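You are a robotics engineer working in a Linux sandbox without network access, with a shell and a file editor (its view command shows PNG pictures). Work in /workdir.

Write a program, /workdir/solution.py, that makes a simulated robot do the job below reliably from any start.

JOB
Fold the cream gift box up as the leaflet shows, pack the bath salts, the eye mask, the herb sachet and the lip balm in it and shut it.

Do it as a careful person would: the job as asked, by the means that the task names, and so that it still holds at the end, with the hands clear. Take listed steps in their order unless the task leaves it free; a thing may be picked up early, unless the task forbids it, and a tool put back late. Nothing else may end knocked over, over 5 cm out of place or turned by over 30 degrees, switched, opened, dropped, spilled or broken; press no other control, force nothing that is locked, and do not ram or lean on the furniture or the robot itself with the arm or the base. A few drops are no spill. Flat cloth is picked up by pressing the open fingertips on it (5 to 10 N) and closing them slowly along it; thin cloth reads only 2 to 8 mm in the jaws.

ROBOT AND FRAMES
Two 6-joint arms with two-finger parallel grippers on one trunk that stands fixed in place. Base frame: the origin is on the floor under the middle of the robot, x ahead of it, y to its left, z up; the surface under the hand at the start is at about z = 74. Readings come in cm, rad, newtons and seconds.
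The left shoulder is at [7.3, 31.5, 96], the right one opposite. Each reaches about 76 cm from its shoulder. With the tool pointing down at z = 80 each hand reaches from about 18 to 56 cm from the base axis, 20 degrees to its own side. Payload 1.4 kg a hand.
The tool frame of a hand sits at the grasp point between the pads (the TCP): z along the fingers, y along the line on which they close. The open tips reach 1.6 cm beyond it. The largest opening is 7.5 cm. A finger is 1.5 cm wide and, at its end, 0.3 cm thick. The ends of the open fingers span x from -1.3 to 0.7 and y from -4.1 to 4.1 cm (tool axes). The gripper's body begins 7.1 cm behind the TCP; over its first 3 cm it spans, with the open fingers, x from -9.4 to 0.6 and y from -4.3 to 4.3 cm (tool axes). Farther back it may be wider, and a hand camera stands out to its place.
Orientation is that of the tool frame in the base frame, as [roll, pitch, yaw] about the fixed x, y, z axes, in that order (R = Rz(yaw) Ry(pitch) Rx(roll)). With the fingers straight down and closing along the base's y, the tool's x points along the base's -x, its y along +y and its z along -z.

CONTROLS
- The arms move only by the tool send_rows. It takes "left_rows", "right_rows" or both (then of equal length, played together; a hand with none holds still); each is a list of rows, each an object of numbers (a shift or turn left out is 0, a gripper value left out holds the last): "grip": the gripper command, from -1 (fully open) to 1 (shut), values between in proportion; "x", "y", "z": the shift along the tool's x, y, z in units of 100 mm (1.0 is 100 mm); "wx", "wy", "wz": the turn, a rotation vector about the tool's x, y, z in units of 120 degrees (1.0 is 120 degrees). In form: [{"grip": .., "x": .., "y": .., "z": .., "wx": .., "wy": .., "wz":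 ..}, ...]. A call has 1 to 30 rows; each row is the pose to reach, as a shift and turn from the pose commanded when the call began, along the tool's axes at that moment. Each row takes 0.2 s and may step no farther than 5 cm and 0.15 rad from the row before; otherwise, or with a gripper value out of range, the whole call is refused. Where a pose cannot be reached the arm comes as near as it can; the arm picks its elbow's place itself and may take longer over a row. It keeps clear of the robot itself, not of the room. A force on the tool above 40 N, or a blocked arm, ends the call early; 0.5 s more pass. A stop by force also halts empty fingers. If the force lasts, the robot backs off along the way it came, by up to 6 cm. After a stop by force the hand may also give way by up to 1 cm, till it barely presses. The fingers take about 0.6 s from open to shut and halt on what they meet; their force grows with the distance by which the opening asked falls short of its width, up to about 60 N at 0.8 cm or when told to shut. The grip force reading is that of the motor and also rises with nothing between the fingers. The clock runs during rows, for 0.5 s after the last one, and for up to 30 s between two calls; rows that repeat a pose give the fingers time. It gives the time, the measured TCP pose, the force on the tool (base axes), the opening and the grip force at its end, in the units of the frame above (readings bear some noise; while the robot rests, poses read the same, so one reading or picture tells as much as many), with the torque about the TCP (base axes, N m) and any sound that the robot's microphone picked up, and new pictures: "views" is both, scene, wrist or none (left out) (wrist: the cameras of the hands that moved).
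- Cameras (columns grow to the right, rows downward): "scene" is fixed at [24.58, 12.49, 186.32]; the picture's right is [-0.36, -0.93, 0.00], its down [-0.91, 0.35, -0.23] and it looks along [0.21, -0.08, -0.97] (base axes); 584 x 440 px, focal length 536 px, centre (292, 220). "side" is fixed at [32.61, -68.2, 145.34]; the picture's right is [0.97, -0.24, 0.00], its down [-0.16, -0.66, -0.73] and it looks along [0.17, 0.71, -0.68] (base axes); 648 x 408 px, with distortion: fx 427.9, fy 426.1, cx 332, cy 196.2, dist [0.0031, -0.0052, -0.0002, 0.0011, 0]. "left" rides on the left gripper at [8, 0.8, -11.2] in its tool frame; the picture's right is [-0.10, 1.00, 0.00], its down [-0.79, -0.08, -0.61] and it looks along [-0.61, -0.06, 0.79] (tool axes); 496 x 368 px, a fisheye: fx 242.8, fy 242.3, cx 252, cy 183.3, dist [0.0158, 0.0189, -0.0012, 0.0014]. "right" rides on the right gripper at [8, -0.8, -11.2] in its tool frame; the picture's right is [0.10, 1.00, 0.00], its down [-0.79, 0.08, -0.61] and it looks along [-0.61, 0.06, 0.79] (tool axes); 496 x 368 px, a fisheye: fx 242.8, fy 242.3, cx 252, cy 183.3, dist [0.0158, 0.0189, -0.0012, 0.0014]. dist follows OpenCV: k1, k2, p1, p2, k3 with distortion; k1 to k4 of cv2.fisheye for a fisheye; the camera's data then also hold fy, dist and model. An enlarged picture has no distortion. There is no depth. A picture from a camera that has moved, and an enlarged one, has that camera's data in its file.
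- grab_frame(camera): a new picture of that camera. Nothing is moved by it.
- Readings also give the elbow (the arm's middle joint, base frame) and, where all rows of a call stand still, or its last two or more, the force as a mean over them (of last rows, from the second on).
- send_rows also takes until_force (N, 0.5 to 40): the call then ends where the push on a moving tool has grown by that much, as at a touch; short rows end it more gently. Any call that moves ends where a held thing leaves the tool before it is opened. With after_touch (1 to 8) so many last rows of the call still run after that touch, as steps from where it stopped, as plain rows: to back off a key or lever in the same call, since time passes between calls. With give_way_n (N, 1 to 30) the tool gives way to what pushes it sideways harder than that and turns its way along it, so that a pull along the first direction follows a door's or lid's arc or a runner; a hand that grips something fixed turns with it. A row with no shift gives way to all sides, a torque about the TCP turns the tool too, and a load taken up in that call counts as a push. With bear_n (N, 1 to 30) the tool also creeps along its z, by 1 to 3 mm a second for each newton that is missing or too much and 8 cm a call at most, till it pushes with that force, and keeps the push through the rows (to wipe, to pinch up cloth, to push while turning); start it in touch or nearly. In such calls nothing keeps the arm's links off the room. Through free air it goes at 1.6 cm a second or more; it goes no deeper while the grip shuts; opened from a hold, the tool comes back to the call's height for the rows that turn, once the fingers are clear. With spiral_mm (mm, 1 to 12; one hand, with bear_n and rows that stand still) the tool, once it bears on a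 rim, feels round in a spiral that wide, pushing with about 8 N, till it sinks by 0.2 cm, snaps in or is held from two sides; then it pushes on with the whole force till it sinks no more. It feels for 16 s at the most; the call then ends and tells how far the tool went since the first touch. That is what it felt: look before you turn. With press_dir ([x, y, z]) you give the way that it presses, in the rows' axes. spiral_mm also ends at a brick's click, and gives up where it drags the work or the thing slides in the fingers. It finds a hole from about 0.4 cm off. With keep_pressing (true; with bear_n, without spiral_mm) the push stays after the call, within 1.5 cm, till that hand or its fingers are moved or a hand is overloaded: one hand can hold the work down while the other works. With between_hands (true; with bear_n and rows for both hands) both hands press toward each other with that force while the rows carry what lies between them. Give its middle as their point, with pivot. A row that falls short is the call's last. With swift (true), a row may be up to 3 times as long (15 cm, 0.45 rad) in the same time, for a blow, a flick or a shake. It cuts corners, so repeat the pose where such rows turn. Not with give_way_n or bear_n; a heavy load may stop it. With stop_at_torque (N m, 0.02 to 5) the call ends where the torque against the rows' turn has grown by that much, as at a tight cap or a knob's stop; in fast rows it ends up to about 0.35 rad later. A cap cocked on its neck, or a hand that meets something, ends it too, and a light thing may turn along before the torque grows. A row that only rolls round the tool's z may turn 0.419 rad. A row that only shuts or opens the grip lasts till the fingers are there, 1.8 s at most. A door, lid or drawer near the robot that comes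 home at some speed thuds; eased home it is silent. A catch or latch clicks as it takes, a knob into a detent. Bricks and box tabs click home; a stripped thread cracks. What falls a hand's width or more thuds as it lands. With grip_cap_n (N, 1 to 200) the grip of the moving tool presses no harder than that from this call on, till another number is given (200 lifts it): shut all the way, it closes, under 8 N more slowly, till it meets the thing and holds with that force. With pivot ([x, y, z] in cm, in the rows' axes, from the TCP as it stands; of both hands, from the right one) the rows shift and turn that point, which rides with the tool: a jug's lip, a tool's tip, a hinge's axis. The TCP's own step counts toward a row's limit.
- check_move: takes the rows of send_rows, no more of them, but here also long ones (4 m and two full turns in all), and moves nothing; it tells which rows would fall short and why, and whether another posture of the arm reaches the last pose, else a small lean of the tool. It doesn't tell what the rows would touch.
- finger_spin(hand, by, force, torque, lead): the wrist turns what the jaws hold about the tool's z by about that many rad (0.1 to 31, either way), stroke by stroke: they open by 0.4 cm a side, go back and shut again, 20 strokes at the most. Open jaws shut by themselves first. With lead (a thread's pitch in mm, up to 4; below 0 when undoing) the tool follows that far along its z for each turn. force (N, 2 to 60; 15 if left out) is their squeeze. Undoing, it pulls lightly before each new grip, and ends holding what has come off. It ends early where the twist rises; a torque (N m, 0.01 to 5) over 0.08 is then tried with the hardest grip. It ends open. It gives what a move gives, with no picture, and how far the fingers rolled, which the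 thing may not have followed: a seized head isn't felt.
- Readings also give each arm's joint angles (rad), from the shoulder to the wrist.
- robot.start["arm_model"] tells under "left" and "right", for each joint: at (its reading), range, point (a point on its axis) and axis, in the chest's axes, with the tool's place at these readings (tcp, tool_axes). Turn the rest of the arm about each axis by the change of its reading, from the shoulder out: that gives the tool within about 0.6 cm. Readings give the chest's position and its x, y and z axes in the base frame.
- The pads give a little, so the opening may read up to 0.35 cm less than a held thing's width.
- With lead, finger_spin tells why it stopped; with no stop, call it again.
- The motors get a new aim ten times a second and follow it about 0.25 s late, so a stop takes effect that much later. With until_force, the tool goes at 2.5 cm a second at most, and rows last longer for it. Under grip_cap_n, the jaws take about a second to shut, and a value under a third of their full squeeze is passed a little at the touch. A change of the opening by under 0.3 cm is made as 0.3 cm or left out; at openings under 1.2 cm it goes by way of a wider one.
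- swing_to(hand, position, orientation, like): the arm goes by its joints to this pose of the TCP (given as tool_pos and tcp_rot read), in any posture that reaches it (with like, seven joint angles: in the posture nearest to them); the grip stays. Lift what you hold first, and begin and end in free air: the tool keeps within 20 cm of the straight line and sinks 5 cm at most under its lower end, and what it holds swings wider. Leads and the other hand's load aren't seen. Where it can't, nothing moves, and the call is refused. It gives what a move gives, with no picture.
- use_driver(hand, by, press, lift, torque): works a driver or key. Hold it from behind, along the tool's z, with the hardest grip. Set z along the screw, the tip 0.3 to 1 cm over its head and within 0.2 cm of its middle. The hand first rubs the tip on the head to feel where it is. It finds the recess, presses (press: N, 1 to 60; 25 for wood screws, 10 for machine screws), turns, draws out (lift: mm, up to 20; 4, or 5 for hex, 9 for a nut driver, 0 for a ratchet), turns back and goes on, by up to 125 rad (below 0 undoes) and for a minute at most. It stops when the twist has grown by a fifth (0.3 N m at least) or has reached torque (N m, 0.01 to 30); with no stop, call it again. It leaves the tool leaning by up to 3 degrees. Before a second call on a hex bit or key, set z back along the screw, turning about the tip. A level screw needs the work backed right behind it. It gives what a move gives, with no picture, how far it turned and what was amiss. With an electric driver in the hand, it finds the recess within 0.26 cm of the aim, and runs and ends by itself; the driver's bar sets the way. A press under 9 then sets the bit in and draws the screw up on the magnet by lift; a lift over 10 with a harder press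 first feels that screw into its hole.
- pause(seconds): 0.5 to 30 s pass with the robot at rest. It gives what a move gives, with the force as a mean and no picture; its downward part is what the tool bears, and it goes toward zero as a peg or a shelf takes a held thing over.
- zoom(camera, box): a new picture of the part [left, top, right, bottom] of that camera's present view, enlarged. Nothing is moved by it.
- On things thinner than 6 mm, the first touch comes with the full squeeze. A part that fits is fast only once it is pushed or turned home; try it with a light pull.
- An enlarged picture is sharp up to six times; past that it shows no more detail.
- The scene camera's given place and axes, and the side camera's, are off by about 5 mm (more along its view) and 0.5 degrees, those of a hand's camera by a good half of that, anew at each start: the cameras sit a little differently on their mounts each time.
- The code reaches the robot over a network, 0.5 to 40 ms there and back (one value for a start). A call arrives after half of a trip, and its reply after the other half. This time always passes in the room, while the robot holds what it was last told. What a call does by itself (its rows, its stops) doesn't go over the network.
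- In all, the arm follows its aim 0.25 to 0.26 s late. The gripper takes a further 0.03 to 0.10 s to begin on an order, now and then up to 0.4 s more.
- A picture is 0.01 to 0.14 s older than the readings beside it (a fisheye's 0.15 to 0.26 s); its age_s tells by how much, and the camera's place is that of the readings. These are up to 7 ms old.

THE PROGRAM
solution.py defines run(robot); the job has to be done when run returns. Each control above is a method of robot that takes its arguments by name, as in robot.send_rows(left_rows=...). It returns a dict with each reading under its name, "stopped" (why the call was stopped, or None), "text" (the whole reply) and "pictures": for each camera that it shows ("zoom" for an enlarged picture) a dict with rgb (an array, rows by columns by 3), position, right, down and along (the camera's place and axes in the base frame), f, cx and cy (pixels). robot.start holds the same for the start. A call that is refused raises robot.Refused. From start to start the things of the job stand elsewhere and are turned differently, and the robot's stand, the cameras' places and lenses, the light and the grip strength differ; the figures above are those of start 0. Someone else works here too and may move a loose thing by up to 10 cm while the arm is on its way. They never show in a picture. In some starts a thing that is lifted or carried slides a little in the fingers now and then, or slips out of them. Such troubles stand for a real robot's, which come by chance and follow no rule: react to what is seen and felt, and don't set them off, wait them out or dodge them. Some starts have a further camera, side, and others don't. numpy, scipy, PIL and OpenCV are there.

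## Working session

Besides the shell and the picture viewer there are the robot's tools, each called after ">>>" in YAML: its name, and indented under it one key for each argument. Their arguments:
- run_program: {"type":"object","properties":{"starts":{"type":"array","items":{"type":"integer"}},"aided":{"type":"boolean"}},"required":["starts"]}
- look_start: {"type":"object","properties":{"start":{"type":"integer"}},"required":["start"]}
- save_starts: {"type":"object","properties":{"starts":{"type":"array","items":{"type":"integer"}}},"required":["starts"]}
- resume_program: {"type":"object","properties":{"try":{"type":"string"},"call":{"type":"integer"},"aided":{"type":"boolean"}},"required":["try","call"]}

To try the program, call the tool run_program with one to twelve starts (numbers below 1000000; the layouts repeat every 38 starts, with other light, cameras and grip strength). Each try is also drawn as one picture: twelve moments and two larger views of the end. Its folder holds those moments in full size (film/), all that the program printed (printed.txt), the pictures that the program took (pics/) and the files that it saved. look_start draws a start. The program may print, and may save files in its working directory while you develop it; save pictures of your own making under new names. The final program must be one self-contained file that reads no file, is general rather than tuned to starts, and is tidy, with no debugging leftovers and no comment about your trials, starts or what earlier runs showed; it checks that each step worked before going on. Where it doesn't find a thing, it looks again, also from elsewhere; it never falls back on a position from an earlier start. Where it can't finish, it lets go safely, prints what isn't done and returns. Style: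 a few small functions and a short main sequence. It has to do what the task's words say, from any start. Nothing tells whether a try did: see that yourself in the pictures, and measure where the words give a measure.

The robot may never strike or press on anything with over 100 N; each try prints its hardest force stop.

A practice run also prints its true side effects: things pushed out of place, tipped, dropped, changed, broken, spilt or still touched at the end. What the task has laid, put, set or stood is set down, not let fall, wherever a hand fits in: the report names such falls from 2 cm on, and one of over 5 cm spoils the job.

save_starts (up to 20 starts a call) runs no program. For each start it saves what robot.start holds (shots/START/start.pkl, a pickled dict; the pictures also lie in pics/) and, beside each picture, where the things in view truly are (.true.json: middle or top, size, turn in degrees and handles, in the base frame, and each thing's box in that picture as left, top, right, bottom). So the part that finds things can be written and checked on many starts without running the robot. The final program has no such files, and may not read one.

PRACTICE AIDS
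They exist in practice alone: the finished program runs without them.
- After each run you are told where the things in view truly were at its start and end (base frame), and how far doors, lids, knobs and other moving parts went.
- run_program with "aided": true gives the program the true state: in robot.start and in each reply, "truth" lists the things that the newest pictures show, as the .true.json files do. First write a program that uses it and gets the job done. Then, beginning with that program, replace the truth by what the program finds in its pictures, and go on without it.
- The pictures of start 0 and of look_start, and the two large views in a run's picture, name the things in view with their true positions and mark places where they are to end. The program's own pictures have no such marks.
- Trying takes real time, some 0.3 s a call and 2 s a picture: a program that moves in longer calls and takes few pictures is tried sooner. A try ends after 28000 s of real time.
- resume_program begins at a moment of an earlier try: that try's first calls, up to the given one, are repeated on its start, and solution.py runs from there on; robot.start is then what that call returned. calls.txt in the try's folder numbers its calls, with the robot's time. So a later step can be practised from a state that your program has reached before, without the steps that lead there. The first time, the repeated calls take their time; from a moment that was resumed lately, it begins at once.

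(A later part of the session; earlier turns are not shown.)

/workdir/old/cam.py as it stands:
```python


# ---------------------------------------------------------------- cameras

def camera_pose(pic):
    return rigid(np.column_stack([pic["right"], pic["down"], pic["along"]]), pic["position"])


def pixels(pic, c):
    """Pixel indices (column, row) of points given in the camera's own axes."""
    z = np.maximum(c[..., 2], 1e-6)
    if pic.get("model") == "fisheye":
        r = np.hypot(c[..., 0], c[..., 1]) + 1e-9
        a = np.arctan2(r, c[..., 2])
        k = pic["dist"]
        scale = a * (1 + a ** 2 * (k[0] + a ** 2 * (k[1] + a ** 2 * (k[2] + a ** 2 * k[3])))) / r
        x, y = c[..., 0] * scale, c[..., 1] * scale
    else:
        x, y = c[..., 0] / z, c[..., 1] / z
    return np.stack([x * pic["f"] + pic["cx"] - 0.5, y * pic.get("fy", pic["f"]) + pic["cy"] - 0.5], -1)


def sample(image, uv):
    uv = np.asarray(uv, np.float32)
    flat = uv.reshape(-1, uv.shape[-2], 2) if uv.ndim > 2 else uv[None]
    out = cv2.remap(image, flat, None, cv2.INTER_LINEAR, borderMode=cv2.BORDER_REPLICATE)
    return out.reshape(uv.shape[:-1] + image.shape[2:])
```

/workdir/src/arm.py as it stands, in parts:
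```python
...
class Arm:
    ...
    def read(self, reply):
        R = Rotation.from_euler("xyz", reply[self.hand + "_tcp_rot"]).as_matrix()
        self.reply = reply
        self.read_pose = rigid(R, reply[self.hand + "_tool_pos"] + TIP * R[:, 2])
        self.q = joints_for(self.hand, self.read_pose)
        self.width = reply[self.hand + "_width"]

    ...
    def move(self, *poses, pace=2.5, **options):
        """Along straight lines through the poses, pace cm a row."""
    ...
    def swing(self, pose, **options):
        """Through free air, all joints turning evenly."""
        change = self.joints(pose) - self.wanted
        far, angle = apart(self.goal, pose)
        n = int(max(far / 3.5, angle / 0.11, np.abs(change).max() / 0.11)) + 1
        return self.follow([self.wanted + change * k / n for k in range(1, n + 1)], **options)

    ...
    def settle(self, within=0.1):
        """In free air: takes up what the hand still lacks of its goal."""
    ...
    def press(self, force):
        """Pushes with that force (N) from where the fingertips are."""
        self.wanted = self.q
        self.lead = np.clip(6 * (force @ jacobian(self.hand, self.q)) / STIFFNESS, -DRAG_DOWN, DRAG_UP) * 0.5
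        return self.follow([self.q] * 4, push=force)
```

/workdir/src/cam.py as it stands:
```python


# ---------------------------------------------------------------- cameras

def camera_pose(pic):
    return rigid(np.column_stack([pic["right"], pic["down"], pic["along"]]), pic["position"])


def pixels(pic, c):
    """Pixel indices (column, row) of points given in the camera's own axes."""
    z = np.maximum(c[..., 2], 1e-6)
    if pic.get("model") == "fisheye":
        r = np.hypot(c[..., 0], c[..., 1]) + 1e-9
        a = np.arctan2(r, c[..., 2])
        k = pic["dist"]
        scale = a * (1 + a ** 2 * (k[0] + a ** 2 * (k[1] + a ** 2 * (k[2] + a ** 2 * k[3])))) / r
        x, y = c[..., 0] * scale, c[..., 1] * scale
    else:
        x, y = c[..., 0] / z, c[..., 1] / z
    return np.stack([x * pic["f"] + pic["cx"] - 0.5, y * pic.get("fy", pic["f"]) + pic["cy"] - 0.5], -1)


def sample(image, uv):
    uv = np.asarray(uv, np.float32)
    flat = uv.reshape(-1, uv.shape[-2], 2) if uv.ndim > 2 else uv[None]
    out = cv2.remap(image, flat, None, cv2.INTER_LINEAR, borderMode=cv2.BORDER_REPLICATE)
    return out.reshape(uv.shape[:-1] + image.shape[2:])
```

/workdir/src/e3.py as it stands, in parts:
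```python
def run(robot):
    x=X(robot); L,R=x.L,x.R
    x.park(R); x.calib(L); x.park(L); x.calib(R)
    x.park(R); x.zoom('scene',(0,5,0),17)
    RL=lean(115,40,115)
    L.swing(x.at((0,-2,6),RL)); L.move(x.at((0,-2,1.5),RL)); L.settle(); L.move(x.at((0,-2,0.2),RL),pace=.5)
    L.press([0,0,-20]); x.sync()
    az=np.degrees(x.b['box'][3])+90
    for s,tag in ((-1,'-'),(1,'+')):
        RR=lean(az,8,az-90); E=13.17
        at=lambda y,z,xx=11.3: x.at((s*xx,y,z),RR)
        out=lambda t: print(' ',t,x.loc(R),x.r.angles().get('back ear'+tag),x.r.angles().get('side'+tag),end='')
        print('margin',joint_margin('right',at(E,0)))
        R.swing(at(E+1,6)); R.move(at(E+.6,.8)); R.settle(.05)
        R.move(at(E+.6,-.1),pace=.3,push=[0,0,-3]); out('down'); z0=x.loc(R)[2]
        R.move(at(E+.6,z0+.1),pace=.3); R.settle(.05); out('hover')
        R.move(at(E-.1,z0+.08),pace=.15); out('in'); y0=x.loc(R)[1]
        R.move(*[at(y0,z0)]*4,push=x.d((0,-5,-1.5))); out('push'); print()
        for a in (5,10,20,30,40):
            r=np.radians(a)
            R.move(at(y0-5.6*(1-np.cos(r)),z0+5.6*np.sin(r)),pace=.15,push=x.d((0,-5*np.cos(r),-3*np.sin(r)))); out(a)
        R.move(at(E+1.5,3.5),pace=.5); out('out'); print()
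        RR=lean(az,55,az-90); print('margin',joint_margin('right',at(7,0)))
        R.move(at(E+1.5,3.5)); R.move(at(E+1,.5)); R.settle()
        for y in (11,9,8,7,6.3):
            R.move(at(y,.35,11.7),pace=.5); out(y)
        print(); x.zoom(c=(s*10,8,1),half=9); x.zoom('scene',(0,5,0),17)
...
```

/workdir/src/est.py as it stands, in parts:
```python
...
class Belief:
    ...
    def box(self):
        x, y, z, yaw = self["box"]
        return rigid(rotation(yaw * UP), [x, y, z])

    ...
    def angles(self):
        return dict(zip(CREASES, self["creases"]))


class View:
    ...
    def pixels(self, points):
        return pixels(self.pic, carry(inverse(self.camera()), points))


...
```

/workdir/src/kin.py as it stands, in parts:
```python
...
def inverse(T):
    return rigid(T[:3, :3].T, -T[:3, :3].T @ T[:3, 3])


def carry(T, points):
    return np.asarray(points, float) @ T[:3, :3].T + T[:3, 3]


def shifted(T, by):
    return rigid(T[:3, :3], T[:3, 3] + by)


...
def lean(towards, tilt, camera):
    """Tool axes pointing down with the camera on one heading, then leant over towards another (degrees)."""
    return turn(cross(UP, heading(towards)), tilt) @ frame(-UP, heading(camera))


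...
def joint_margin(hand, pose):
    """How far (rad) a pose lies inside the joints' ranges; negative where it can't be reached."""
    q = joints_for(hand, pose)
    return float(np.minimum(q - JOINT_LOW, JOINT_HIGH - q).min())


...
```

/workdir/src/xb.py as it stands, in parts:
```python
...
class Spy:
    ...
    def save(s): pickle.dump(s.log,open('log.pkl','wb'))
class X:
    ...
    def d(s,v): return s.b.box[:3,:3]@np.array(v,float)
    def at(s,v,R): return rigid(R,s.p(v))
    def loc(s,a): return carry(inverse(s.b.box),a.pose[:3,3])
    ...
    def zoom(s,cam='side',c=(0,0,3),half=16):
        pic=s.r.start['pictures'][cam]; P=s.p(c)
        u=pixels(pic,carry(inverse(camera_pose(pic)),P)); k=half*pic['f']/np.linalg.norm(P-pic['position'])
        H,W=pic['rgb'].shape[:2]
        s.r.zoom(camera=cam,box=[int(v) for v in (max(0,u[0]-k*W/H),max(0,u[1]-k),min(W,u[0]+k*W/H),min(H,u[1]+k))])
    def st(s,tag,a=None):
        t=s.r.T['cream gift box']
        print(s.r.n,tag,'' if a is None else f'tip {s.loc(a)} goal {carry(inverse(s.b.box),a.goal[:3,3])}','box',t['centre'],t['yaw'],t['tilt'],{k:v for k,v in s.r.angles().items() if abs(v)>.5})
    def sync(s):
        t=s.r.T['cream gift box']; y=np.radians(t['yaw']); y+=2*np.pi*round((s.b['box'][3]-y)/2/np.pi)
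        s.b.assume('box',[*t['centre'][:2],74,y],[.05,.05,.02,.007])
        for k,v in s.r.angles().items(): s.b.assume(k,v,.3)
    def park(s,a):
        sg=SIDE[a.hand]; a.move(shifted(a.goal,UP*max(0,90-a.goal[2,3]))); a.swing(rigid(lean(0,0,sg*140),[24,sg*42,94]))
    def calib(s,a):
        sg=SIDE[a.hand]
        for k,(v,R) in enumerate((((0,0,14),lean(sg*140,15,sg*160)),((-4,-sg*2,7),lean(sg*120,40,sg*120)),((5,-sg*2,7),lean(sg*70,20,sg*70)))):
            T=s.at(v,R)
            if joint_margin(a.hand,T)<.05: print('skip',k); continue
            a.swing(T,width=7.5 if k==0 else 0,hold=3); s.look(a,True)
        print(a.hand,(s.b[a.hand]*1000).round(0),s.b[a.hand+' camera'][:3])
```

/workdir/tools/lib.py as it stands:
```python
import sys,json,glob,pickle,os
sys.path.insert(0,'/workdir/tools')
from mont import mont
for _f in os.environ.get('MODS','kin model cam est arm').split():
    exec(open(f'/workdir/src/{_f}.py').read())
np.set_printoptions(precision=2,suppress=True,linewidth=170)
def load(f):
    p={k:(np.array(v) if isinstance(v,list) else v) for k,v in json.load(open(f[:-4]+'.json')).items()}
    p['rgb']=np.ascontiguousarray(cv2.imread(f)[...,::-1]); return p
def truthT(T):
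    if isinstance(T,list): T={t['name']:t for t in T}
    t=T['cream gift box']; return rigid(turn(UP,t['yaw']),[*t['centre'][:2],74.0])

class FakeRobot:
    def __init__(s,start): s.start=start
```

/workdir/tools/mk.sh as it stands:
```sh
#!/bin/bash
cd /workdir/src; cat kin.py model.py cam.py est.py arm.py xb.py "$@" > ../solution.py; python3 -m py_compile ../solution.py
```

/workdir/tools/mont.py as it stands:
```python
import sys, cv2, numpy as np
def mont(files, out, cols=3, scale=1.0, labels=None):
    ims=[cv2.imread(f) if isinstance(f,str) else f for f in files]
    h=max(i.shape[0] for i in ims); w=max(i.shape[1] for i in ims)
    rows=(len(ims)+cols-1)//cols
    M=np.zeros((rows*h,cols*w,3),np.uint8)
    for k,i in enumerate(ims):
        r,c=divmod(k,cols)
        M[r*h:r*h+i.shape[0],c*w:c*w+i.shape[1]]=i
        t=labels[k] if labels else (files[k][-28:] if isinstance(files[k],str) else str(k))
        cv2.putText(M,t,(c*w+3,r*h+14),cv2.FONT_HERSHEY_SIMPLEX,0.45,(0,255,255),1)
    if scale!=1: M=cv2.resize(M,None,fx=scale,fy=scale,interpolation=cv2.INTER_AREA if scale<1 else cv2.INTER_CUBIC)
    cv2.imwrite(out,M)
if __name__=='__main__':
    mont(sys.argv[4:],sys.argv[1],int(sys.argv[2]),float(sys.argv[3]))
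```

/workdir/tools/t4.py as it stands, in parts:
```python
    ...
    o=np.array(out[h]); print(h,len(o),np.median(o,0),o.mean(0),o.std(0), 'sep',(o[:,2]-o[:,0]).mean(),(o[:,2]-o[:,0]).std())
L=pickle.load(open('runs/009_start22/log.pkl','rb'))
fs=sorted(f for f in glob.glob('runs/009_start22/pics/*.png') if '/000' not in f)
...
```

>>> run_program:
  starts: [22]
  aided: true

```text
start 22: the program crashed; ended at 193 s after 105 calls; force stops 0; side effects: gift box is still touched; picture: runs/014_start22/film.png
truly, at the start (base frame, cm): cream gift box middle [43.4, -2.5, 74.1], turned 170.0 degrees; bath salts middle [50.8, 22.8, 76.2], turned 41.0 degrees; cream gift box inside top [43.4, -2.7, 74.3], turned 170.0 degrees; eye mask middle [46.4, 29.1, 76.1], turned 36.0 degrees; herb sachet middle [37.1, 41.1, 76.1], turned 35.0 degrees; lip balm middle [41.5, 34.8, 76.2], turned 42.0 degrees; cream gift box right side middle [32.5, -0.6, 74.1], turned to 0.0 degrees (shut 90.0, open 0.0); cream gift box right back ear middle [30.7, -10.8, 74.1], turned to 0.0 degrees (shut 90.0, open 0.0); cream gift box right front ear middle [34.3, 9.7, 74.1], turned to -0.0 degrees (shut 90.0, open 0.0); gift board middle [43.8, 31.8, 74.6], turned 38.0 degrees; cream gift box back wall middle [41.6, -12.7, 74.1], turned to -0.0 degrees (shut 90.0, open 0.0); cream gift box front wall middle [45.2, 7.7, 74.1], turned to -0.0 degrees (shut 90.0, open 0.0); cream gift box right lid wing middle [29.9, -21.0, 74.1], turned to 0.0 degrees (shut 90.0, open 0.0); cream gift box wall top middle [45.7, 10.4, 74.1], turned to -0.0 degrees (shut 90.0, open 0.0); cream gift box inner wall middle [46.2, 13.1, 74.1], turned to 0.0 degrees (shut 90.0, open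 0.0); cream gift box lid middle [39.9, -22.4, 74.1], turned to 0.0 degrees (shut 90.0, open 0.0)
truly, at the end (base frame, cm): cream gift box middle [43.6, -2.6, 74.1], turned 170.0 degrees; bath salts middle [50.8, 22.8, 76.2], turned 41.0 degrees; cream gift box inside top [43.6, -2.8, 74.3], turned 170.0 degrees; eye mask middle [46.4, 29.1, 76.1], turned 36.0 degrees; herb sachet middle [37.1, 41.1, 76.1], turned 35.0 degrees; lip balm middle [41.5, 34.8, 76.2], turned 42.0 degrees; cream gift box right back ear middle [30.8, -10.8, 74.2], turned to 0.0 degrees (shut 90.0, open 0.0); cream gift box front wall middle [45.4, 7.6, 74.2], turned to 0.0 degrees (shut 90.0, open 0.0); cream gift box right side middle [32.7, -0.6, 74.1], turned to 0.0 degrees (shut 90.0, open 0.0); cream gift box wall top middle [45.9, 10.4, 74.2], turned to -0.0 degrees (shut 90.0, open 0.0); cream gift box left side middle [54.5, -4.6, 74.2], turned to 0.0 degrees (shut 90.0, open 0.0); cream gift box inner wall middle [46.4, 13.1, 74.2], turned to -0.0 degrees (shut 90.0, open 0.0); cream gift box right front ear middle [34.5, 9.7, 74.2], turned to 0.0 degrees (shut 90.0, open 0.0); cream gift box back wall middle [41.7, -12.8, 74.1], turned to 0.0 degrees (shut 90.0, open 0.0); cream gift box left front ear middle [56.4, 5.8, 74.2], turned to 0.0 degrees (shut 90.0, open 0.0); cream gift box right lid wing middle [30.0, -21.0, 74.2], turned to 0.0 degrees (shut 90.0, open 0.0)
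truly, parts that move: cream gift box right side turns from 90 (shut) to 0 (open) degrees: 0 at the start, 0 to 0 on the way, 0 at the end; cream gift box right back ear turns from 90 (shut) to 0 (open) degrees: 0 at the start, 0 to 0 on the way, 0 at the end; cream gift box right front ear turns from 90 (shut) to 0 (open) degrees: -0 at the start, -0 to -0 on the way, 0 at the end; cream gift box back wall turns from 90 (shut) to 0 (open) degrees: -0 at the start, -0 to -0 on the way, 0 at the end; cream gift box front wall turns from 90 (shut) to 0 (open) degrees: -0 at the start, -0 to -0 on the way, 0 at the end; cream gift box right lid wing turns from 90 (shut) to 0 (open) degrees: 0 at the start, 0 to 0 on the way, 0 at the end; cream gift box wall top turns from 90 (shut) to 0 (open) degrees: -0 at the start, -0 to -0 on the way, -0 at the end; cream gift box inner wall turns from 90 (shut) to 0 (open) degrees: 0 at the start, 0 to 0 on the way, -0 at the end
left [-10.   9.  -4.  17.  -5. -22.] [ 0.14  0.29 -0.34]
right [ -2.  -8.  18. -10.   1.  -2.] [-0.25  0.21 -0.44]
margin 0.5279883246033976
  down [-11.18  13.9   -0.16] 0.0 0.0  hover [-11.38  13.62   0.03] 0.0 0.0  in [-11.45  13.1    0.19] -0.0 0.0  push [-11.14  10.72   0.23] 0.0 -0.0
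  5 [-11.36  10.24   1.34] 0.0 -0.0  10 [-11.1   10.19   1.46] 0.0 0.0  20 [-10.96  10.14   2.1 ] 0.0 0.0  30 [-11.16   9.9    3.28] 0.0 0.0  40 [-10.74   9.76   3.65] 0.0 0.0  out [-11.23  14.49   3.27] 0.0 0.0
margin 0.6147548954046055
  11 [-11.89  10.95   0.59] 0.0 0.0  9 [-11.99   8.99   0.6 ] 0.0 0.0  8 [-12.1    7.92   0.46] 0.0 0.0  7 [-12.15   6.89   0.49] 0.0 0.0  6.3 [-12.05   6.19   0.52] 0.0 0.0
  20 [-11.51   6.4    1.02] 0.0 0.0  45 [-11.21   6.32   2.3 ] 0.0 0.0  free [-16.06   6.56   2.16] 0.0 0.0
  60 [-10.94   3.     3.11] 0.1 0.0  back [-12.79   2.9    1.19] 0.1 0.0
  90 [-9.23  3.06  3.72] 0.1 0.0  back [-12.73   3.02   1.17] 0.1 0.0
  110 [-7.75  2.99  3.46] 0.1 0.0  back [-12.91   2.89   1.4 ] 0.1 0.0
  125 [-6.93  3.    3.1 ] 0.1 0.0  back [-12.68   2.94   1.42] 0.1 0.0
  140 [-6.14  3.03  2.55] 0.1 0.0  back [-12.81   2.91   1.16] 0.1 0.0
72 20s  box [43.5, -2.6, 74.1] 170.0 0 {}
margin 0.8376154221353951
  down [11.83 14.02 -0.18] 0.0 0.0  hover [10.94 13.6   0.16] 0.0 0.0  in [10.82 13.31  0.11] -0.0 0.0  push [10.81 13.22  0.1 ] -0.0 0.0
  5 [10.75 11.38  1.11] 0.0 0.0  10 [10.59 11.    1.56] 0.0 0.0  20 [10.69 10.83  2.49] 0.0 0.0  30 [10.89 10.7   3.24] 0.0 0.0  40 [11.03 10.39  3.94] 0.0 0.0  out [11.13 14.38  3.57] 0.0 0.0
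margin 0.573748756599866
  11 [11.87 11.02  0.25] 0.0 0.0  9 [11.5   8.99  0.33] 0.0 0.0  8 [11.43  8.    0.26] 0.0 -0.0  7 [11.61  7.    0.29] 0.0 0.0  6.3 [11.64  6.25  0.31] 0.0 0.0
  20 [12.04  6.38  1.27] 0.0 0.0  45 [10.93  6.23  2.51] 0.0 0.0Traceback (most recent call last):
  File "<frozen runpy>", line 203, in _run_module_as_main
  File "<frozen runpy>", line 88, in _run_code
  File "solution.py", line 614, in run
    R.move(at(6.3,2,16)); out('free'); print()
    ~~~~~~^^^^^^^^^^^^^^
  File "solution.py", line 478, in move
    return self.follow(path, **options)
           ~~~~~~~~~~~^^^^^^^^^^^^^^^^^
  File "solution.py", line 506, in follow
    raise Trouble(f"the {self.hand} arm was stopped: {self.reply['stopped'] or 'out of reach'}")
<run_path>.Trouble: the right arm was stopped: out of reach
```

```bash
cd /workdir
python3 - <<'E'
s=open('src/e3.py').read()
a=s.index("        R.move(at(E+.6,z0+.1)"); b=s.index("        for a in (5,10")
s=s[:a]+"""        R.move(at(E+.1,z0),pace=.2,push=x.d((0,-2,-2))); out('in')
        R.move(*[at(E+.1,z0)]*4,push=x.d((0,-5,-1.5))); out('push'); print(); y0=x.loc(R)[1]
"""+s[b:]
s=s.replace("((-1,'-'),(1,'+'))","((-1,'-'),)")
open('src/e3.py','w').write(s)
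E
tools/mk.sh e3.py
```

```text
(no output)
```

>>> run_program:
  starts: [22]
  aided: true

```text
start 22: the program ran to its end; ended at 152 s after 70 calls; force stops 0; side effects: gift box is still touched; picture: runs/015_start22/film.png
truly, at the start (base frame, cm): cream gift box middle [43.4, -2.5, 74.1], turned 170.0 degrees; bath salts middle [50.8, 22.8, 76.2], turned 41.0 degrees; cream gift box inside top [43.4, -2.7, 74.3], turned 170.0 degrees; eye mask middle [46.4, 29.1, 76.1], turned 36.0 degrees; herb sachet middle [37.1, 41.1, 76.1], turned 35.0 degrees; lip balm middle [41.5, 34.8, 76.2], turned 42.0 degrees; cream gift box right side middle [32.5, -0.6, 74.1], turned to 0.0 degrees (shut 90.0, open 0.0); cream gift box right back ear middle [30.7, -10.8, 74.1], turned to 0.0 degrees (shut 90.0, open 0.0); cream gift box right front ear middle [34.3, 9.7, 74.1], turned to -0.0 degrees (shut 90.0, open 0.0); gift board middle [43.8, 31.8, 74.6], turned 38.0 degrees; cream gift box back wall middle [41.6, -12.7, 74.1], turned to -0.0 degrees (shut 90.0, open 0.0); cream gift box front wall middle [45.2, 7.7, 74.1], turned to -0.0 degrees (shut 90.0, open 0.0); cream gift box right lid wing middle [29.9, -21.0, 74.1], turned to 0.0 degrees (shut 90.0, open 0.0); cream gift box wall top middle [45.7, 10.4, 74.1], turned to -0.0 degrees (shut 90.0, open 0.0); cream gift box inner wall middle [46.2, 13.1, 74.1], turned to 0.0 degrees (shut 90.0, open 0.0); cream gift box lid middle [39.9, -22.4, 74.1], turned to 0.0 degrees (shut 90.0, open 0.0)
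truly, at the end (base frame, cm): cream gift box middle [43.9, -2.5, 74.1], turned 172.0 degrees; bath salts middle [50.8, 22.8, 76.2], turned 41.0 degrees; cream gift box inside top [43.8, -2.6, 74.3], turned 172.0 degrees; eye mask middle [46.4, 29.1, 76.1], turned 36.0 degrees; herb sachet middle [37.1, 41.1, 76.1], turned 35.0 degrees; lip balm middle [41.5, 34.8, 76.2], turned 42.0 degrees; cream gift box front wall middle [45.3, 7.8, 74.2], turned to 0.0 degrees (shut 90.0, open 0.0); cream gift box wall top middle [45.7, 10.6, 74.2], turned to -0.0 degrees (shut 90.0, open 0.0); cream gift box right side middle [32.9, -0.9, 74.2], turned to 0.0 degrees (shut 90.0, open 0.0); cream gift box left side middle [54.9, -4.0, 74.1], turned to 0.0 degrees (shut 90.0, open 0.0); cream gift box inner wall middle [46.0, 13.3, 74.2], turned to -0.0 degrees (shut 90.0, open 0.0); cream gift box right front ear middle [34.3, 9.4, 74.2], turned to 0.0 degrees (shut 90.0, open 0.0); cream gift box back wall middle [42.5, -12.7, 74.1], turned to 0.0 degrees (shut 90.0, open 0.0); cream gift box left front ear middle [56.3, 6.4, 74.2], turned to 0.1 degrees (shut 90.0, open 0.0); cream gift box right back ear middle [31.5, -11.2, 74.2], turned to 0.0 degrees (shut 90.0, open 0.0); cream gift box left back ear middle [53.5, -14.2, 74.3], turned to 3.7 degrees (shut 90.0, open 0.0)
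truly, parts that move: cream gift box right side turns from 90 (shut) to 0 (open) degrees: 0 at the start, 0 to 0 on the way, 0 at the end; cream gift box right back ear turns from 90 (shut) to 0 (open) degrees: 0 at the start, 0 to 0 on the way, 0 at the end; cream gift box right front ear turns from 90 (shut) to 0 (open) degrees: -0 at the start, -0 to -0 on the way, 0 at the end; cream gift box back wall turns from 90 (shut) to 0 (open) degrees: -0 at the start, -0 to -0 on the way, 0 at the end; cream gift box front wall turns from 90 (shut) to 0 (open) degrees: -0 at the start, -0 to -0 on the way, 0 at the end; cream gift box right lid wing turns from 90 (shut) to 0 (open) degrees: 0 at the start, 0 to 0 on the way, 0 at the end; cream gift box wall top turns from 90 (shut) to 0 (open) degrees: -0 at the start, -0 to -0 on the way, -0 at the end; cream gift box inner wall turns from 90 (shut) to 0 (open) degrees: 0 at the start, 0 to 0 on the way, -0 at the end
left [-10.   9.  -3.  16.  -6. -23.] [ 0.15  0.28 -0.34]
right [ -1.  -9.  18. -11.   1.  -3.] [-0.25  0.22 -0.45]
margin 0.5221062531707887
  down [-11.45  14.1   -0.18] 0.0 0.0  in [-11.2   13.22  -0.08] -0.0 0.0  push [-11.2   13.08  -0.02] -0.0 0.0
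  5 [-11.22  13.06   0.14] 0.7 0.0  10 [-11.23  12.99   0.85] 8.3 0.0  20 [-11.23  12.78   1.86] 18.7 0.0  30 [-10.71  10.18   2.96] 4.4 -0.0  40 [-10.87   9.85   3.58] 4.4 -0.0  out [-11.27  14.47   3.39] 4.4 0.0
margin 0.614714516294377
  11 [-11.81  12.58   0.12] -0.0 0.0  9 [-11.81   8.76   0.36] 2.9 -0.0  8 [-11.97   7.98   0.36] 3.7 -0.0  7 [-11.83   6.86   0.42] 3.7 -0.0  6.3 [-11.87   6.21   0.41] 3.7 -0.0
  20 [-11.77   6.32   1.22] 3.7 -0.0  45 [-11.28   6.33   2.39] 3.7 0.0  free [-15.93   6.36   2.17] 3.7 0.0
  60 [-10.92   3.03   3.24] 3.7 0.0  back [-12.83   2.92   1.45] 3.7 0.0
  90 [-9.08  3.01  3.65] 3.7 0.0  back [-12.67   2.91   1.42] 3.7 0.0
  110 [-7.67  2.98  3.53] 3.7 0.0  back [-12.67   2.95   0.92] 3.7 0.0
  125 [-6.93  2.95  3.05] 3.7 0.0  back [-12.71   2.85   1.25] 3.7 0.0
  140 [-6.07  2.98  2.5 ] 3.7 0.0  back [-12.73   2.9    1.25] 3.7 0.0
66 20s  box [43.9, -2.5, 74.1] 172.0 0 {'back ear-': 3.7}
70 end  box [43.9, -2.5, 74.1] 172.0 0 {'back ear-': 3.7}
```

```bash
cd /workdir
cat > src/e4.py <<'E'
def force(x,a):
    r=x.r.pause(seconds=1.0); return x.b.box[:3,:3].T@r[a.hand+'_force']
def run(robot):
    x=X(robot); L,R=x.L,x.R
    x.park(R); x.calib(L); x.park(L); x.calib(R)
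    x.park(R); x.zoom('scene',(0,0,0),17)
    az=np.degrees(x.b['box'][3])+90
    RR=lean(az,0,az-90)
    R.swing(x.at((3,4,5),RR)); R.move(x.at((3,4,0.3),RR),pace=.5); R.press([0,0,-8])
    T=R.goal
    for k in range(1,6):
        R.move(shifted(T,[-1.5*k,0,0]),push=[0,0,-8],pace=.5); x.st('drag',R); print('   F',force(x,R))
        if x.r.T['cream gift box']['centre'][0]<45.2: break
    R.press([0,0,0]); R.move(shifted(R.pose,[0,0,4])); x.sync(); x.park(R)
    RL=lean(115,42,115)
    L.swing(x.at((-1,-3,6),RL)); L.move(x.at((-1,-3,1.5),RL)); L.settle(); L.move(x.at((-1,-3,0.2),RL),pace=.5)
    L.press([0,0,-25]); x.sync()
    for name,y,z in (('card',16,.3),('table',34,0)):
        R.swing(x.at((-3,y,5),RR)); R.move(x.at((-3,y,z),RR),pace=.5); R.press([0,0,-6]); T=R.goal
        for d in (3,6,9,5,0):
            R.move(shifted(T,x.d((0,d,0))),push=[0,0,-6],pace=.5); print(name,d,x.loc(R),force(x,R))
        R.press([0,0,0]); R.move(shifted(R.pose,[0,0,6]))
    x.sync()
    RR=lean(az-90,30,az)
    def arc(a,r,y=3): return x.at((8.65+r*np.cos(np.radians(a))+.3*np.sin(np.radians(a)),y,.15+r*np.sin(np.radians(a))-.3*np.cos(np.radians(a))),RR)
    R.swing(x.at((16,3,6),RR)); R.move(x.at((15.5,3,-1.2),RR)); R.move(x.at((12.6,3,-1.2),RR),pace=.5)
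    out=lambda t: print(' ',t,x.loc(R),x.r.angles().get('side+'),force(x,R),end='')
    for A in (15,25,40,60,90,110,130,150):
        R.move(*[arc(a,3.9) for a in range(-10,A+1,5)]); out(A)
        R.move(*[arc(a,3.9) for a in range(A,-11,-5)]) if A<45 else R.move(*[arc(a,3.9) for a in range(A,-1,-5)])
        out('back'); print()
    x.r.pause(seconds=20); x.st('20s')
    R.move(x.at((14,3,9),RR)); x.park(R); x.zoom(); x.zoom('scene',(0,0,0),17); x.st('end')
    x.r.save()
E
tools/mk.sh e4.py
```

```text
(no output)
```

>>> run_program:
  starts: [7]
  aided: true

```text
start 7: the program crashed; ended at 118 s after 70 calls; force stops 1, the hardest at 47 N; side effects: gift box is still touched; picture: runs/016_start7/film.png
truly, at the start (base frame, cm): cream gift box middle [51.0, -16.0, 74.1], turned 176.0 degrees; bath salts middle [51.1, 16.9, 76.2], turned -62.0 degrees; cream gift box inside top [51.0, -16.2, 74.3], turned 176.0 degrees; eye mask middle [58.2, 19.8, 76.1], turned -67.0 degrees; herb sachet middle [71.9, 26.2, 76.1], turned -68.0 degrees; lip balm middle [64.9, 23.4, 76.2], turned -61.0 degrees; cream gift box right side middle [40.0, -15.2, 74.1], turned to 0.0 degrees (shut 90.0, open 0.0); cream gift box right front ear middle [40.7, -4.7, 74.1], turned to -0.0 degrees (shut 90.0, open 0.0); cream gift box right back ear middle [39.2, -25.5, 74.1], turned to 0.0 degrees (shut 90.0, open 0.0); cream gift box front wall middle [51.8, -5.6, 74.1], turned to -0.0 degrees (shut 90.0, open 0.0); cream gift box wall top middle [52.0, -2.9, 74.1], turned to -0.0 degrees (shut 90.0, open 0.0); cream gift box inner wall middle [52.2, -0.1, 74.1], turned to 0.0 degrees (shut 90.0, open 0.0); cream gift box back wall middle [50.3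, -26.3, 74.1], turned to -0.0 degrees (shut 90.0, open 0.0); cream gift box right lid wing middle [39.5, -35.8, 74.1], turned to 0.0 degrees (shut 90.0, open 0.0); cream gift box lid middle [49.6, -36.2, 74.1], turned to 0.0 degrees (shut 90.0, open 0.0); cream gift box left side middle [62.1, -16.8, 74.1], turned to 0.0 degrees (shut 90.0, open 0.0)
truly, at the end (base frame, cm): cream gift box middle [47.0, -16.4, 74.1], turned 177.0 degrees; bath salts middle [51.1, 16.9, 76.2], turned -62.0 degrees; cream gift box inside top [47.0, -16.6, 74.3], turned 177.0 degrees; eye mask middle [58.2, 19.8, 76.1], turned -67.0 degrees; herb sachet middle [71.9, 26.2, 76.1], turned -68.0 degrees; lip balm middle [64.9, 23.4, 76.2], turned -61.0 degrees; cream gift box right side middle [35.9, -15.8, 74.2], turned to 0.0 degrees (shut 90.0, open 0.0); cream gift box front wall middle [47.5, -6.0, 74.2], turned to 0.0 degrees (shut 90.0, open 0.0); cream gift box wall top middle [47.7, -3.3, 74.2], turned to -0.0 degrees (shut 90.0, open 0.0); cream gift box right back ear middle [35.3, -26.1, 74.2], turned to 0.0 degrees (shut 90.0, open 0.0); cream gift box left side middle [58.1, -17.0, 74.2], turned to 0.0 degrees (shut 90.0, open 0.0); cream gift box inner wall middle [47.8, -0.5, 74.2], turned to -0.0 degrees (shut 90.0, open 0.0); cream gift box left front ear middle [58.6, -6.5, 74.2], turned to 0.0 degrees (shut 90.0, open 0.0); cream gift box right front ear middle [36.5, -5.3, 74.2], turned to 0.0 degrees (shut 90.0, open 0.0); cream gift box back wall middle [46.4, -26.8, 74.1], turned to -0.0 degrees (shut 90.0, open 0.0); cream gift box left back ear middle [57.5, -27.3, 74.2], turned to 0.0 degrees (shut 90.0, open 0.0)
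truly, parts that move: cream gift box right side turns from 90 (shut) to 0 (open) degrees: 0 at the start, 0 to 0 on the way, 0 at the end; cream gift box right front ear turns from 90 (shut) to 0 (open) degrees: -0 at the start, -0 to -0 on the way, 0 at the end; cream gift box right back ear turns from 90 (shut) to 0 (open) degrees: 0 at the start, 0 to 0 on the way, 0 at the end; cream gift box front wall turns from 90 (shut) to 0 (open) degrees: -0 at the start, -0 to -0 on the way, 0 at the end; cream gift box wall top turns from 90 (shut) to 0 (open) degrees: -0 at the start, -0 to -0 on the way, -0 at the end; cream gift box inner wall turns from 90 (shut) to 0 (open) degrees: 0 at the start, 0 to 0 on the way, -0 at the end; cream gift box back wall turns from 90 (shut) to 0 (open) degrees: -0 at the start, -0 to -0 on the way, -0 at the end; cream gift box right lid wing turns from 90 (shut) to 0 (open) degrees: 0 at the start, 0 to 0 on the way, 0 at the end
skip 0
skip 1
skip 2
left [0. 0. 0. 0. 0. 0.] [0. 0. 0.]
right [ 12. -22.  34. -38.  21. -11.] [-0.03 -0.07  0.01]
17 drag tip [3.18 4.12 0.37] goal [4.52 4.2  0.37] box [51.0, -16.0, 74.1] 176.0 0 {}
   F [-5.64 -1.08  5.  ]
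19 drag tip [3.78 4.12 0.36] goal [6.02 4.3  0.37] box [50.6, -15.9, 74.1] 176.0 0 {}
   F [-5.72  0.12  4.4 ]
21 drag tip [5.46 4.3  0.37] goal [7.52 4.4  0.37] box [49.2, -15.9, 74.1] 176.0 0 {}
   F [-5.49 -0.37  4.3 ]
23 drag tip [6.94 4.37 0.35] goal [9.01 4.5  0.37] box [48.0, -15.8, 74.1] 177.0 0 {}
   F [-4.25 -0.89  4.2 ]
25 drag tip [8.6  4.53 0.33] goal [10.51  4.6   0.37] box [46.5, -15.8, 74.1] 177.0 0 {}
   F [-5.61 -0.08  3.9 ]
card 3 [-2.79 17.27  0.34] [ 4.43 -2.37  5.8 ]
card 6 [-2.62 19.79  0.33] [ 6.05 -4.69  6.5 ]
card 9 [-2.45 22.71  0.36] [ 4.83 -4.35  5.2 ]
card 5 [-2.52 22.09  0.36] [-2.25  2.79  3.9 ]
card 0 [-2.7  18.26  0.38] [-5.72  4.11  3.5 ]
table 3 [-2.75 34.69  0.19] [ 5.54 -6.42  6.5 ]
table 6 [-2.7  35.82  0.37] [ 3.61 -7.72  7.7 ]
table 9 [-2.19 35.98  0.36] [-4.36 -8.54 14.9 ]
table 5 [-2.51 37.52  0.27] [-5.39  1.52  5.3 ]
table 0 [-2.56 36.82  0.21] [-4.84  6.36  4.2 ]
Traceback (most recent call last):
  File "solution.py", line 609, in run
    R.swing(x.at((16,3,6),RR)); R.move(x.at((15.5,3,-1.2),RR)); R.move(x.at((12.6,3,-1.2),RR),pace=.5)
                                                                ~~~~~~^^^^^^^^^^^^^^^^^^^^^^^^^^^^^^^^
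  File "solution.py", line 478, in move
    return self.follow(path, **options)
           ~~~~~~~~~~~^^^^^^^^^^^^^^^^^
  File "solution.py", line 506, in follow
    raise Trouble(f"the {self.hand} arm was stopped: {self.reply['stopped'] or 'out of reach'}")
<run_path>.Trouble: the right arm was stopped: stopped in row 4 (right hand): the force on the tool passed its limit at 47 N (the readings are from after the stop); the commanded pose is now the measured one
```

```bash
cd /workdir; python3 - <<'E'
import sys; sys.path.insert(0,'/workdir/tools')
from lib import *
p=load('shots/7/pics/000_scene.png')
S=6
X,Y=np.meshgrid(np.arange(70,15,-1/S),np.arange(30,-60,-1/S),indexing='ij')
P=np.stack([X,Y,X*0+74],-1)
im=sample(p['rgb'],pixels(p,carry(inverse(camera_pose(p)),P.reshape(-1,3)).reshape(P.shape)))[...,::-1].copy()
for x in range(20,70,5): cv2.line(im,(0,int((70-x)*S)),(40,int((70-x)*S)),(0,255,0)); cv2.putText(im,str(x),(42,int((70-x)*S)+4),0,.4,(0,255,0))
mont([im,cv2.imread(sorted(glob.glob('runs/016_start7/film/*'))[-1])],'v/a.png',2,1)
L=pickle.load(open('runs/009_start22/log.pkl','rb'))
E
ls runs/016_start7/film; tail -4 runs/016_start7/calls.txt | cut -c1-250
```

```text
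00_0s.png
01_10s.png
02_24s.png
03_29s.png
04_40s.png
05_52s.png
06_64s.png
07_77s.png
08_89s.png
09_96s.png
10_108s.png
11_118s.png
67 112.0 s send_rows
68 115.9 s send_rows
69 117.0 s send_rows
70 118.2 s send_rows
```

View /workdir/v/a.png

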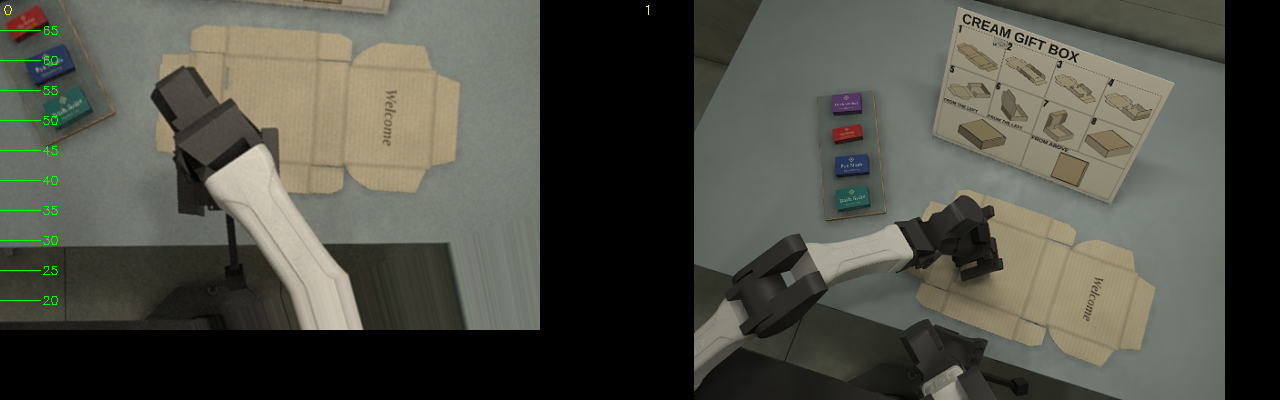

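```bash
cd /workdir; python3 - <<'E'
import sys; sys.path.insert(0,'/workdir/tools')
from lib import *
for s in range(38):
    p=load(f'shots/{s}/pics/000_scene.png')
    X,Y=np.meshgrid(np.arange(12,48,.25),np.arange(-45,40,.5),indexing='ij')
    P=np.stack([X,Y,X*0+74],-1)
    im=np.log(sample(p['rgb'].astype(np.float32),pixels(p,carry(inverse(camera_pose(p)),P.reshape(-1,3)).reshape(P.shape)))[...,2]+5)
    g=np.clip(im[3:]-im[:-3],0,.4).mean(1)
    print(s,12+(g.argmax()+1.5)*.25,end=' | ')
E
```

```text
0 29.625 | 1 24.625 | 2 23.875 | 3 12.875 | 4 32.625 | 5 23.875 | 6 23.375 | 7 29.125 | 8 13.625 | 9 26.625 | 10 14.375 | 11 14.375 | 12 29.375 | 13 28.875 | 14 14.875 | 15 14.375 | 16 16.625 | 17 24.125 | 18 33.875 | 19 27.875 | 20 26.875 | 21 27.125 | 22 27.875 | 23 33.625 | 24 38.375 | 25 15.125 | 26 14.375 | 27 15.625 | 28 28.375 | 29 12.375 | 30 24.875 | 31 28.625 | 32 24.375 | 33 28.625 | 34 23.625 | 35 17.125 | 36 14.875 | 37 15.875 | 
```

```bash
cd /workdir
cat > src/e4.py <<'E'
def force(x,a):
    r=x.r.pause(seconds=1.0); return x.b.box[:3,:3].T@r[a.hand+'_force']
def run(robot):
    x=X(robot); L,R=x.L,x.R
    x.park(L); x.calib(R)
    x.park(R); x.zoom('scene',(0,0,0),17)
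    az=np.degrees(x.b['box'][3])+90
    RR=lean(az,0,az-90)
    R.swing(x.at((3,4,5),RR)); R.move(x.at((3,4,0.3),RR),pace=.5); R.press([0,0,-8])
    T=R.goal
    for k in range(1,7):
        R.move(shifted(T,[-1.2*k,0,0]),push=[0,0,-8],pace=.5)
        if x.r.T['cream gift box']['centre'][0]<43.5: break
    R.press([0,0,0]); R.move(shifted(R.pose,[0,0,4])); x.sync(); x.park(R)
    RL=lean(120,45,120); print(joint_margin('left',x.at((-1,-5,0),RL)))
    L.swing(x.at((-1,-5,6),RL)); L.move(x.at((-1,-5,1.5),RL)); L.settle(); L.move(x.at((-1,-5,0.2),RL),pace=.5)
    L.press([0,0,-20]); x.sync(); x.st('pin',L)
    RR=lean(az-90,25,az)
    def arc(a,r,y=1): return x.at((8.65+r*np.cos(np.radians(a))+.3*np.sin(np.radians(a)),y,.15+r*np.sin(np.radians(a))-.3*np.cos(np.radians(a))),RR)
    R.swing(x.at((15.5,1,6),RR)); R.move(x.at((15,1,-1.5),RR)); R.move(x.at((12.9,1,-1.5),RR),pace=.5)
    out=lambda t: print(' ',t,x.loc(R),x.r.angles().get('side+'),force(x,R),end='')
    for A in (15,25,40,60,90,110,130,150):
        R.move(*[arc(a,4.2) for a in range(-20,A+1,5)]); out(A)
        R.move(*[arc(a,4.2) for a in range(A,-21,-5)])
        out('back'); print()
    x.r.pause(seconds=20); x.st('20s')
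    R.move(x.at((14,3,9),RR)); x.park(R); x.zoom(); x.zoom('scene',(0,0,0),17); x.st('end')
    x.r.save()
E
tools/mk.sh e4.py
```

```text
(no output)
```

>>> run_program:
  starts: [18]
  aided: true

```text
start 18: the program ran to its end; ended at 176 s after 73 calls; force stops 0; side effects: gift box is still touched; gift box front is still touched; picture: runs/017_start18/film.png
truly, at the start (base frame, cm): cream gift box middle [46.5, -20.7, 74.1], turned -165.0 degrees; bath salts middle [61.2, 27.7, 76.2], turned 174.0 degrees; cream gift box inside top [46.5, -20.8, 74.3], turned -165.0 degrees; eye mask middle [59.7, 20.2, 76.1], turned 169.0 degrees; herb sachet middle [57.4, 5.2, 76.1], turned 168.0 degrees; lip balm middle [58.9, 12.6, 76.2], turned 175.0 degrees; cream gift box right front ear middle [33.0, -13.5, 74.1], turned to -0.0 degrees (shut 90.0, open 0.0); cream gift box wall top middle [43.0, -8.0, 74.1], turned to -0.0 degrees (shut 90.0, open 0.0); cream gift box front wall middle [43.7, -10.7, 74.1], turned to -0.0 degrees (shut 90.0, open 0.0); cream gift box right side middle [35.8, -23.6, 74.1], turned to 0.0 degrees (shut 90.0, open 0.0); cream gift box inner wall middle [42.3, -5.3, 74.1], turned to 0.0 degrees (shut 90.0, open 0.0); cream gift box right back ear middle [38.5, -33.6, 74.1], turned to 0.0 degrees (shut 90.0, open 0.0); cream gift box left front ear middle [54.4, -7.6, 74.1], turned to -0.0 degrees (shut 90.0, open 0.0); cream gift box back wall middle [49.3, -30.7, 74.1], turned to -0.0 degrees (shut 90.0, open 0.0); cream gift box left side middle [57.2, -17.7, 74.1], turned to 0.0 degrees (shut 90.0, open 0.0); cream gift box left back ear middle [59.9, -27.7, 74.1], turned to 0.0 degrees (shut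 90.0, open 0.0)
truly, at the end (base frame, cm): cream gift box middle [41.9, -23.7, 74.2], turned -178.0 degrees; bath salts middle [61.2, 27.7, 76.2], turned 174.0 degrees; cream gift box inside top [41.9, -23.8, 74.3], turned -178.0 degrees; eye mask middle [59.7, 20.2, 76.1], turned 169.0 degrees; herb sachet middle [57.4, 5.2, 76.1], turned 168.0 degrees; lip balm middle [58.9, 12.6, 76.2], turned 175.0 degrees; cream gift box front wall middle [41.5, -13.3, 74.1], turned to 0.1 degrees (shut 90.0, open 0.0); cream gift box wall top middle [41.4, -10.5, 74.1], turned to 0.0 degrees (shut 90.0, open 0.0); cream gift box inner wall middle [41.3, -7.8, 74.1], turned to -0.0 degrees (shut 90.0, open 0.0); cream gift box left front ear middle [52.6, -12.8, 74.2], turned to 1.3 degrees (shut 90.0, open 0.0); cream gift box left side middle [53.0, -23.2, 74.2], turned to 0.0 degrees (shut 90.0, open 0.0); cream gift box right front ear middle [30.7, -13.6, 73.0], turned to -0.0 degrees (shut 90.0, open 0.0); cream gift box right side middle [31.1, -24.1, 73.0], turned to -28.2 degrees (shut 90.0, open 0.0); cream gift box back wall middle [42.3, -34.0, 74.2], turned to -0.2 degrees (shut 90.0, open 0.0); cream gift box left back ear middle [53.4, -33.6, 74.2], turned to 0.0 degrees (shut 90.0, open 0.0); cream gift box right back ear middle [31.5, -34.4, 73.1], turned to 1.4 degrees (shut 90.0, open 0.0)
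truly, parts that move: cream gift box right front ear turns from 90 (shut) to 0 (open) degrees: -0 at the start, -0 to -0 on the way, -0 at the end; cream gift box wall top turns from 90 (shut) to 0 (open) degrees: -0 at the start, -0 to -0 on the way, 0 at the end; cream gift box front wall turns from 90 (shut) to 0 (open) degrees: -0 at the start, -0 to 9.4 on the way, 0.1 at the end; cream gift box right side turns from 90 (shut) to 0 (open) degrees: 0 at the start, -52.6 to 1.2 on the way, -28.2 at the end; cream gift box inner wall turns from 90 (shut) to 0 (open) degrees: 0 at the start, 0 to 0 on the way, -0 at the end; cream gift box right back ear turns from 90 (shut) to 0 (open) degrees: 0 at the start, 0 to 1.6 on the way, 1.4 at the end; cream gift box left front ear turns from 90 (shut) to 0 (open) degrees: -0 at the start, -0 to 8.8 on the way, 1.3 at the end; cream gift box back wall turns from 90 (shut) to 0 (open) degrees: -0 at the start, -1.9 to -0 on the way, -0.2 at the end
right [  9.  15. -17.  22.  23.   2.] [0.13 0.05 0.53]
1.086817183100236
28 pin tip [-0.97 -5.3   0.76] goal [-1.18 -4.82  1.6 ] box [43.5, -21.2, 74.1] -164.0 0 {}
  15 [13.18  0.87  0.83] 1.2 [ 1.63  0.26 -1.9 ]  back [12.54  0.99 -1.07] -40.6 [11.56 -4.67 21.7 ]
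  25 [12.19  0.91  1.94] -7.0 [ 0.58 -0.89 -3.7 ]  back [12.7   1.09 -1.31] -45.5 [ 9.91 -3.88 16.5 ]
  40 [11.73  0.96  2.91] -15.8 [-0.74 -1.14 -2.4 ]  back [12.83  1.17 -1.36] -45.2 [ 8.62 -1.85 14.5 ]
  60 [10.7  1.   3.9] -18.4 [ 0.16 -0.88 -2.4 ]  back [12.84  1.25 -1.48] -48.1 [ 7.73 -2.42 12.2 ]
  90 [8.84 0.95 4.24] -21.8 [ 2.84 -1.34  1.1 ]  back [12.75  1.23 -1.43] -49.7 [ 6.88 -1.04 11.6 ]
  110 [7.34 0.98 4.07] -24.8 [ 2.42 -1.01  0.6 ]  back [12.87  1.24 -1.58] -49.8 [ 5.85 -1.37  9.  ]
  130 [6.04 0.97 3.48] -26.3 [ 2.65 -1.28  0.9 ]  back [12.8   1.26 -1.6 ] -52.5 [ 5.15 -2.    9.8 ]
  150 [5.06 0.95 2.46] -28.0 [ 2.39 -1.1   1.  ]  back [12.85  1.26 -1.64] -52.2 [ 5.67 -1.63  6.5 ]
68 20s  box [41.9, -23.7, 74.2] -178.0 1 {'side+': -52.2, 'back ear+': 1.5, 'front ear-': 1.3, 'back': -0.8}
73 end  box [41.9, -23.7, 74.2] -178.0 0 {'front ear-': 1.3, 'side+': -28.2, 'back ear+': 1.4}
```

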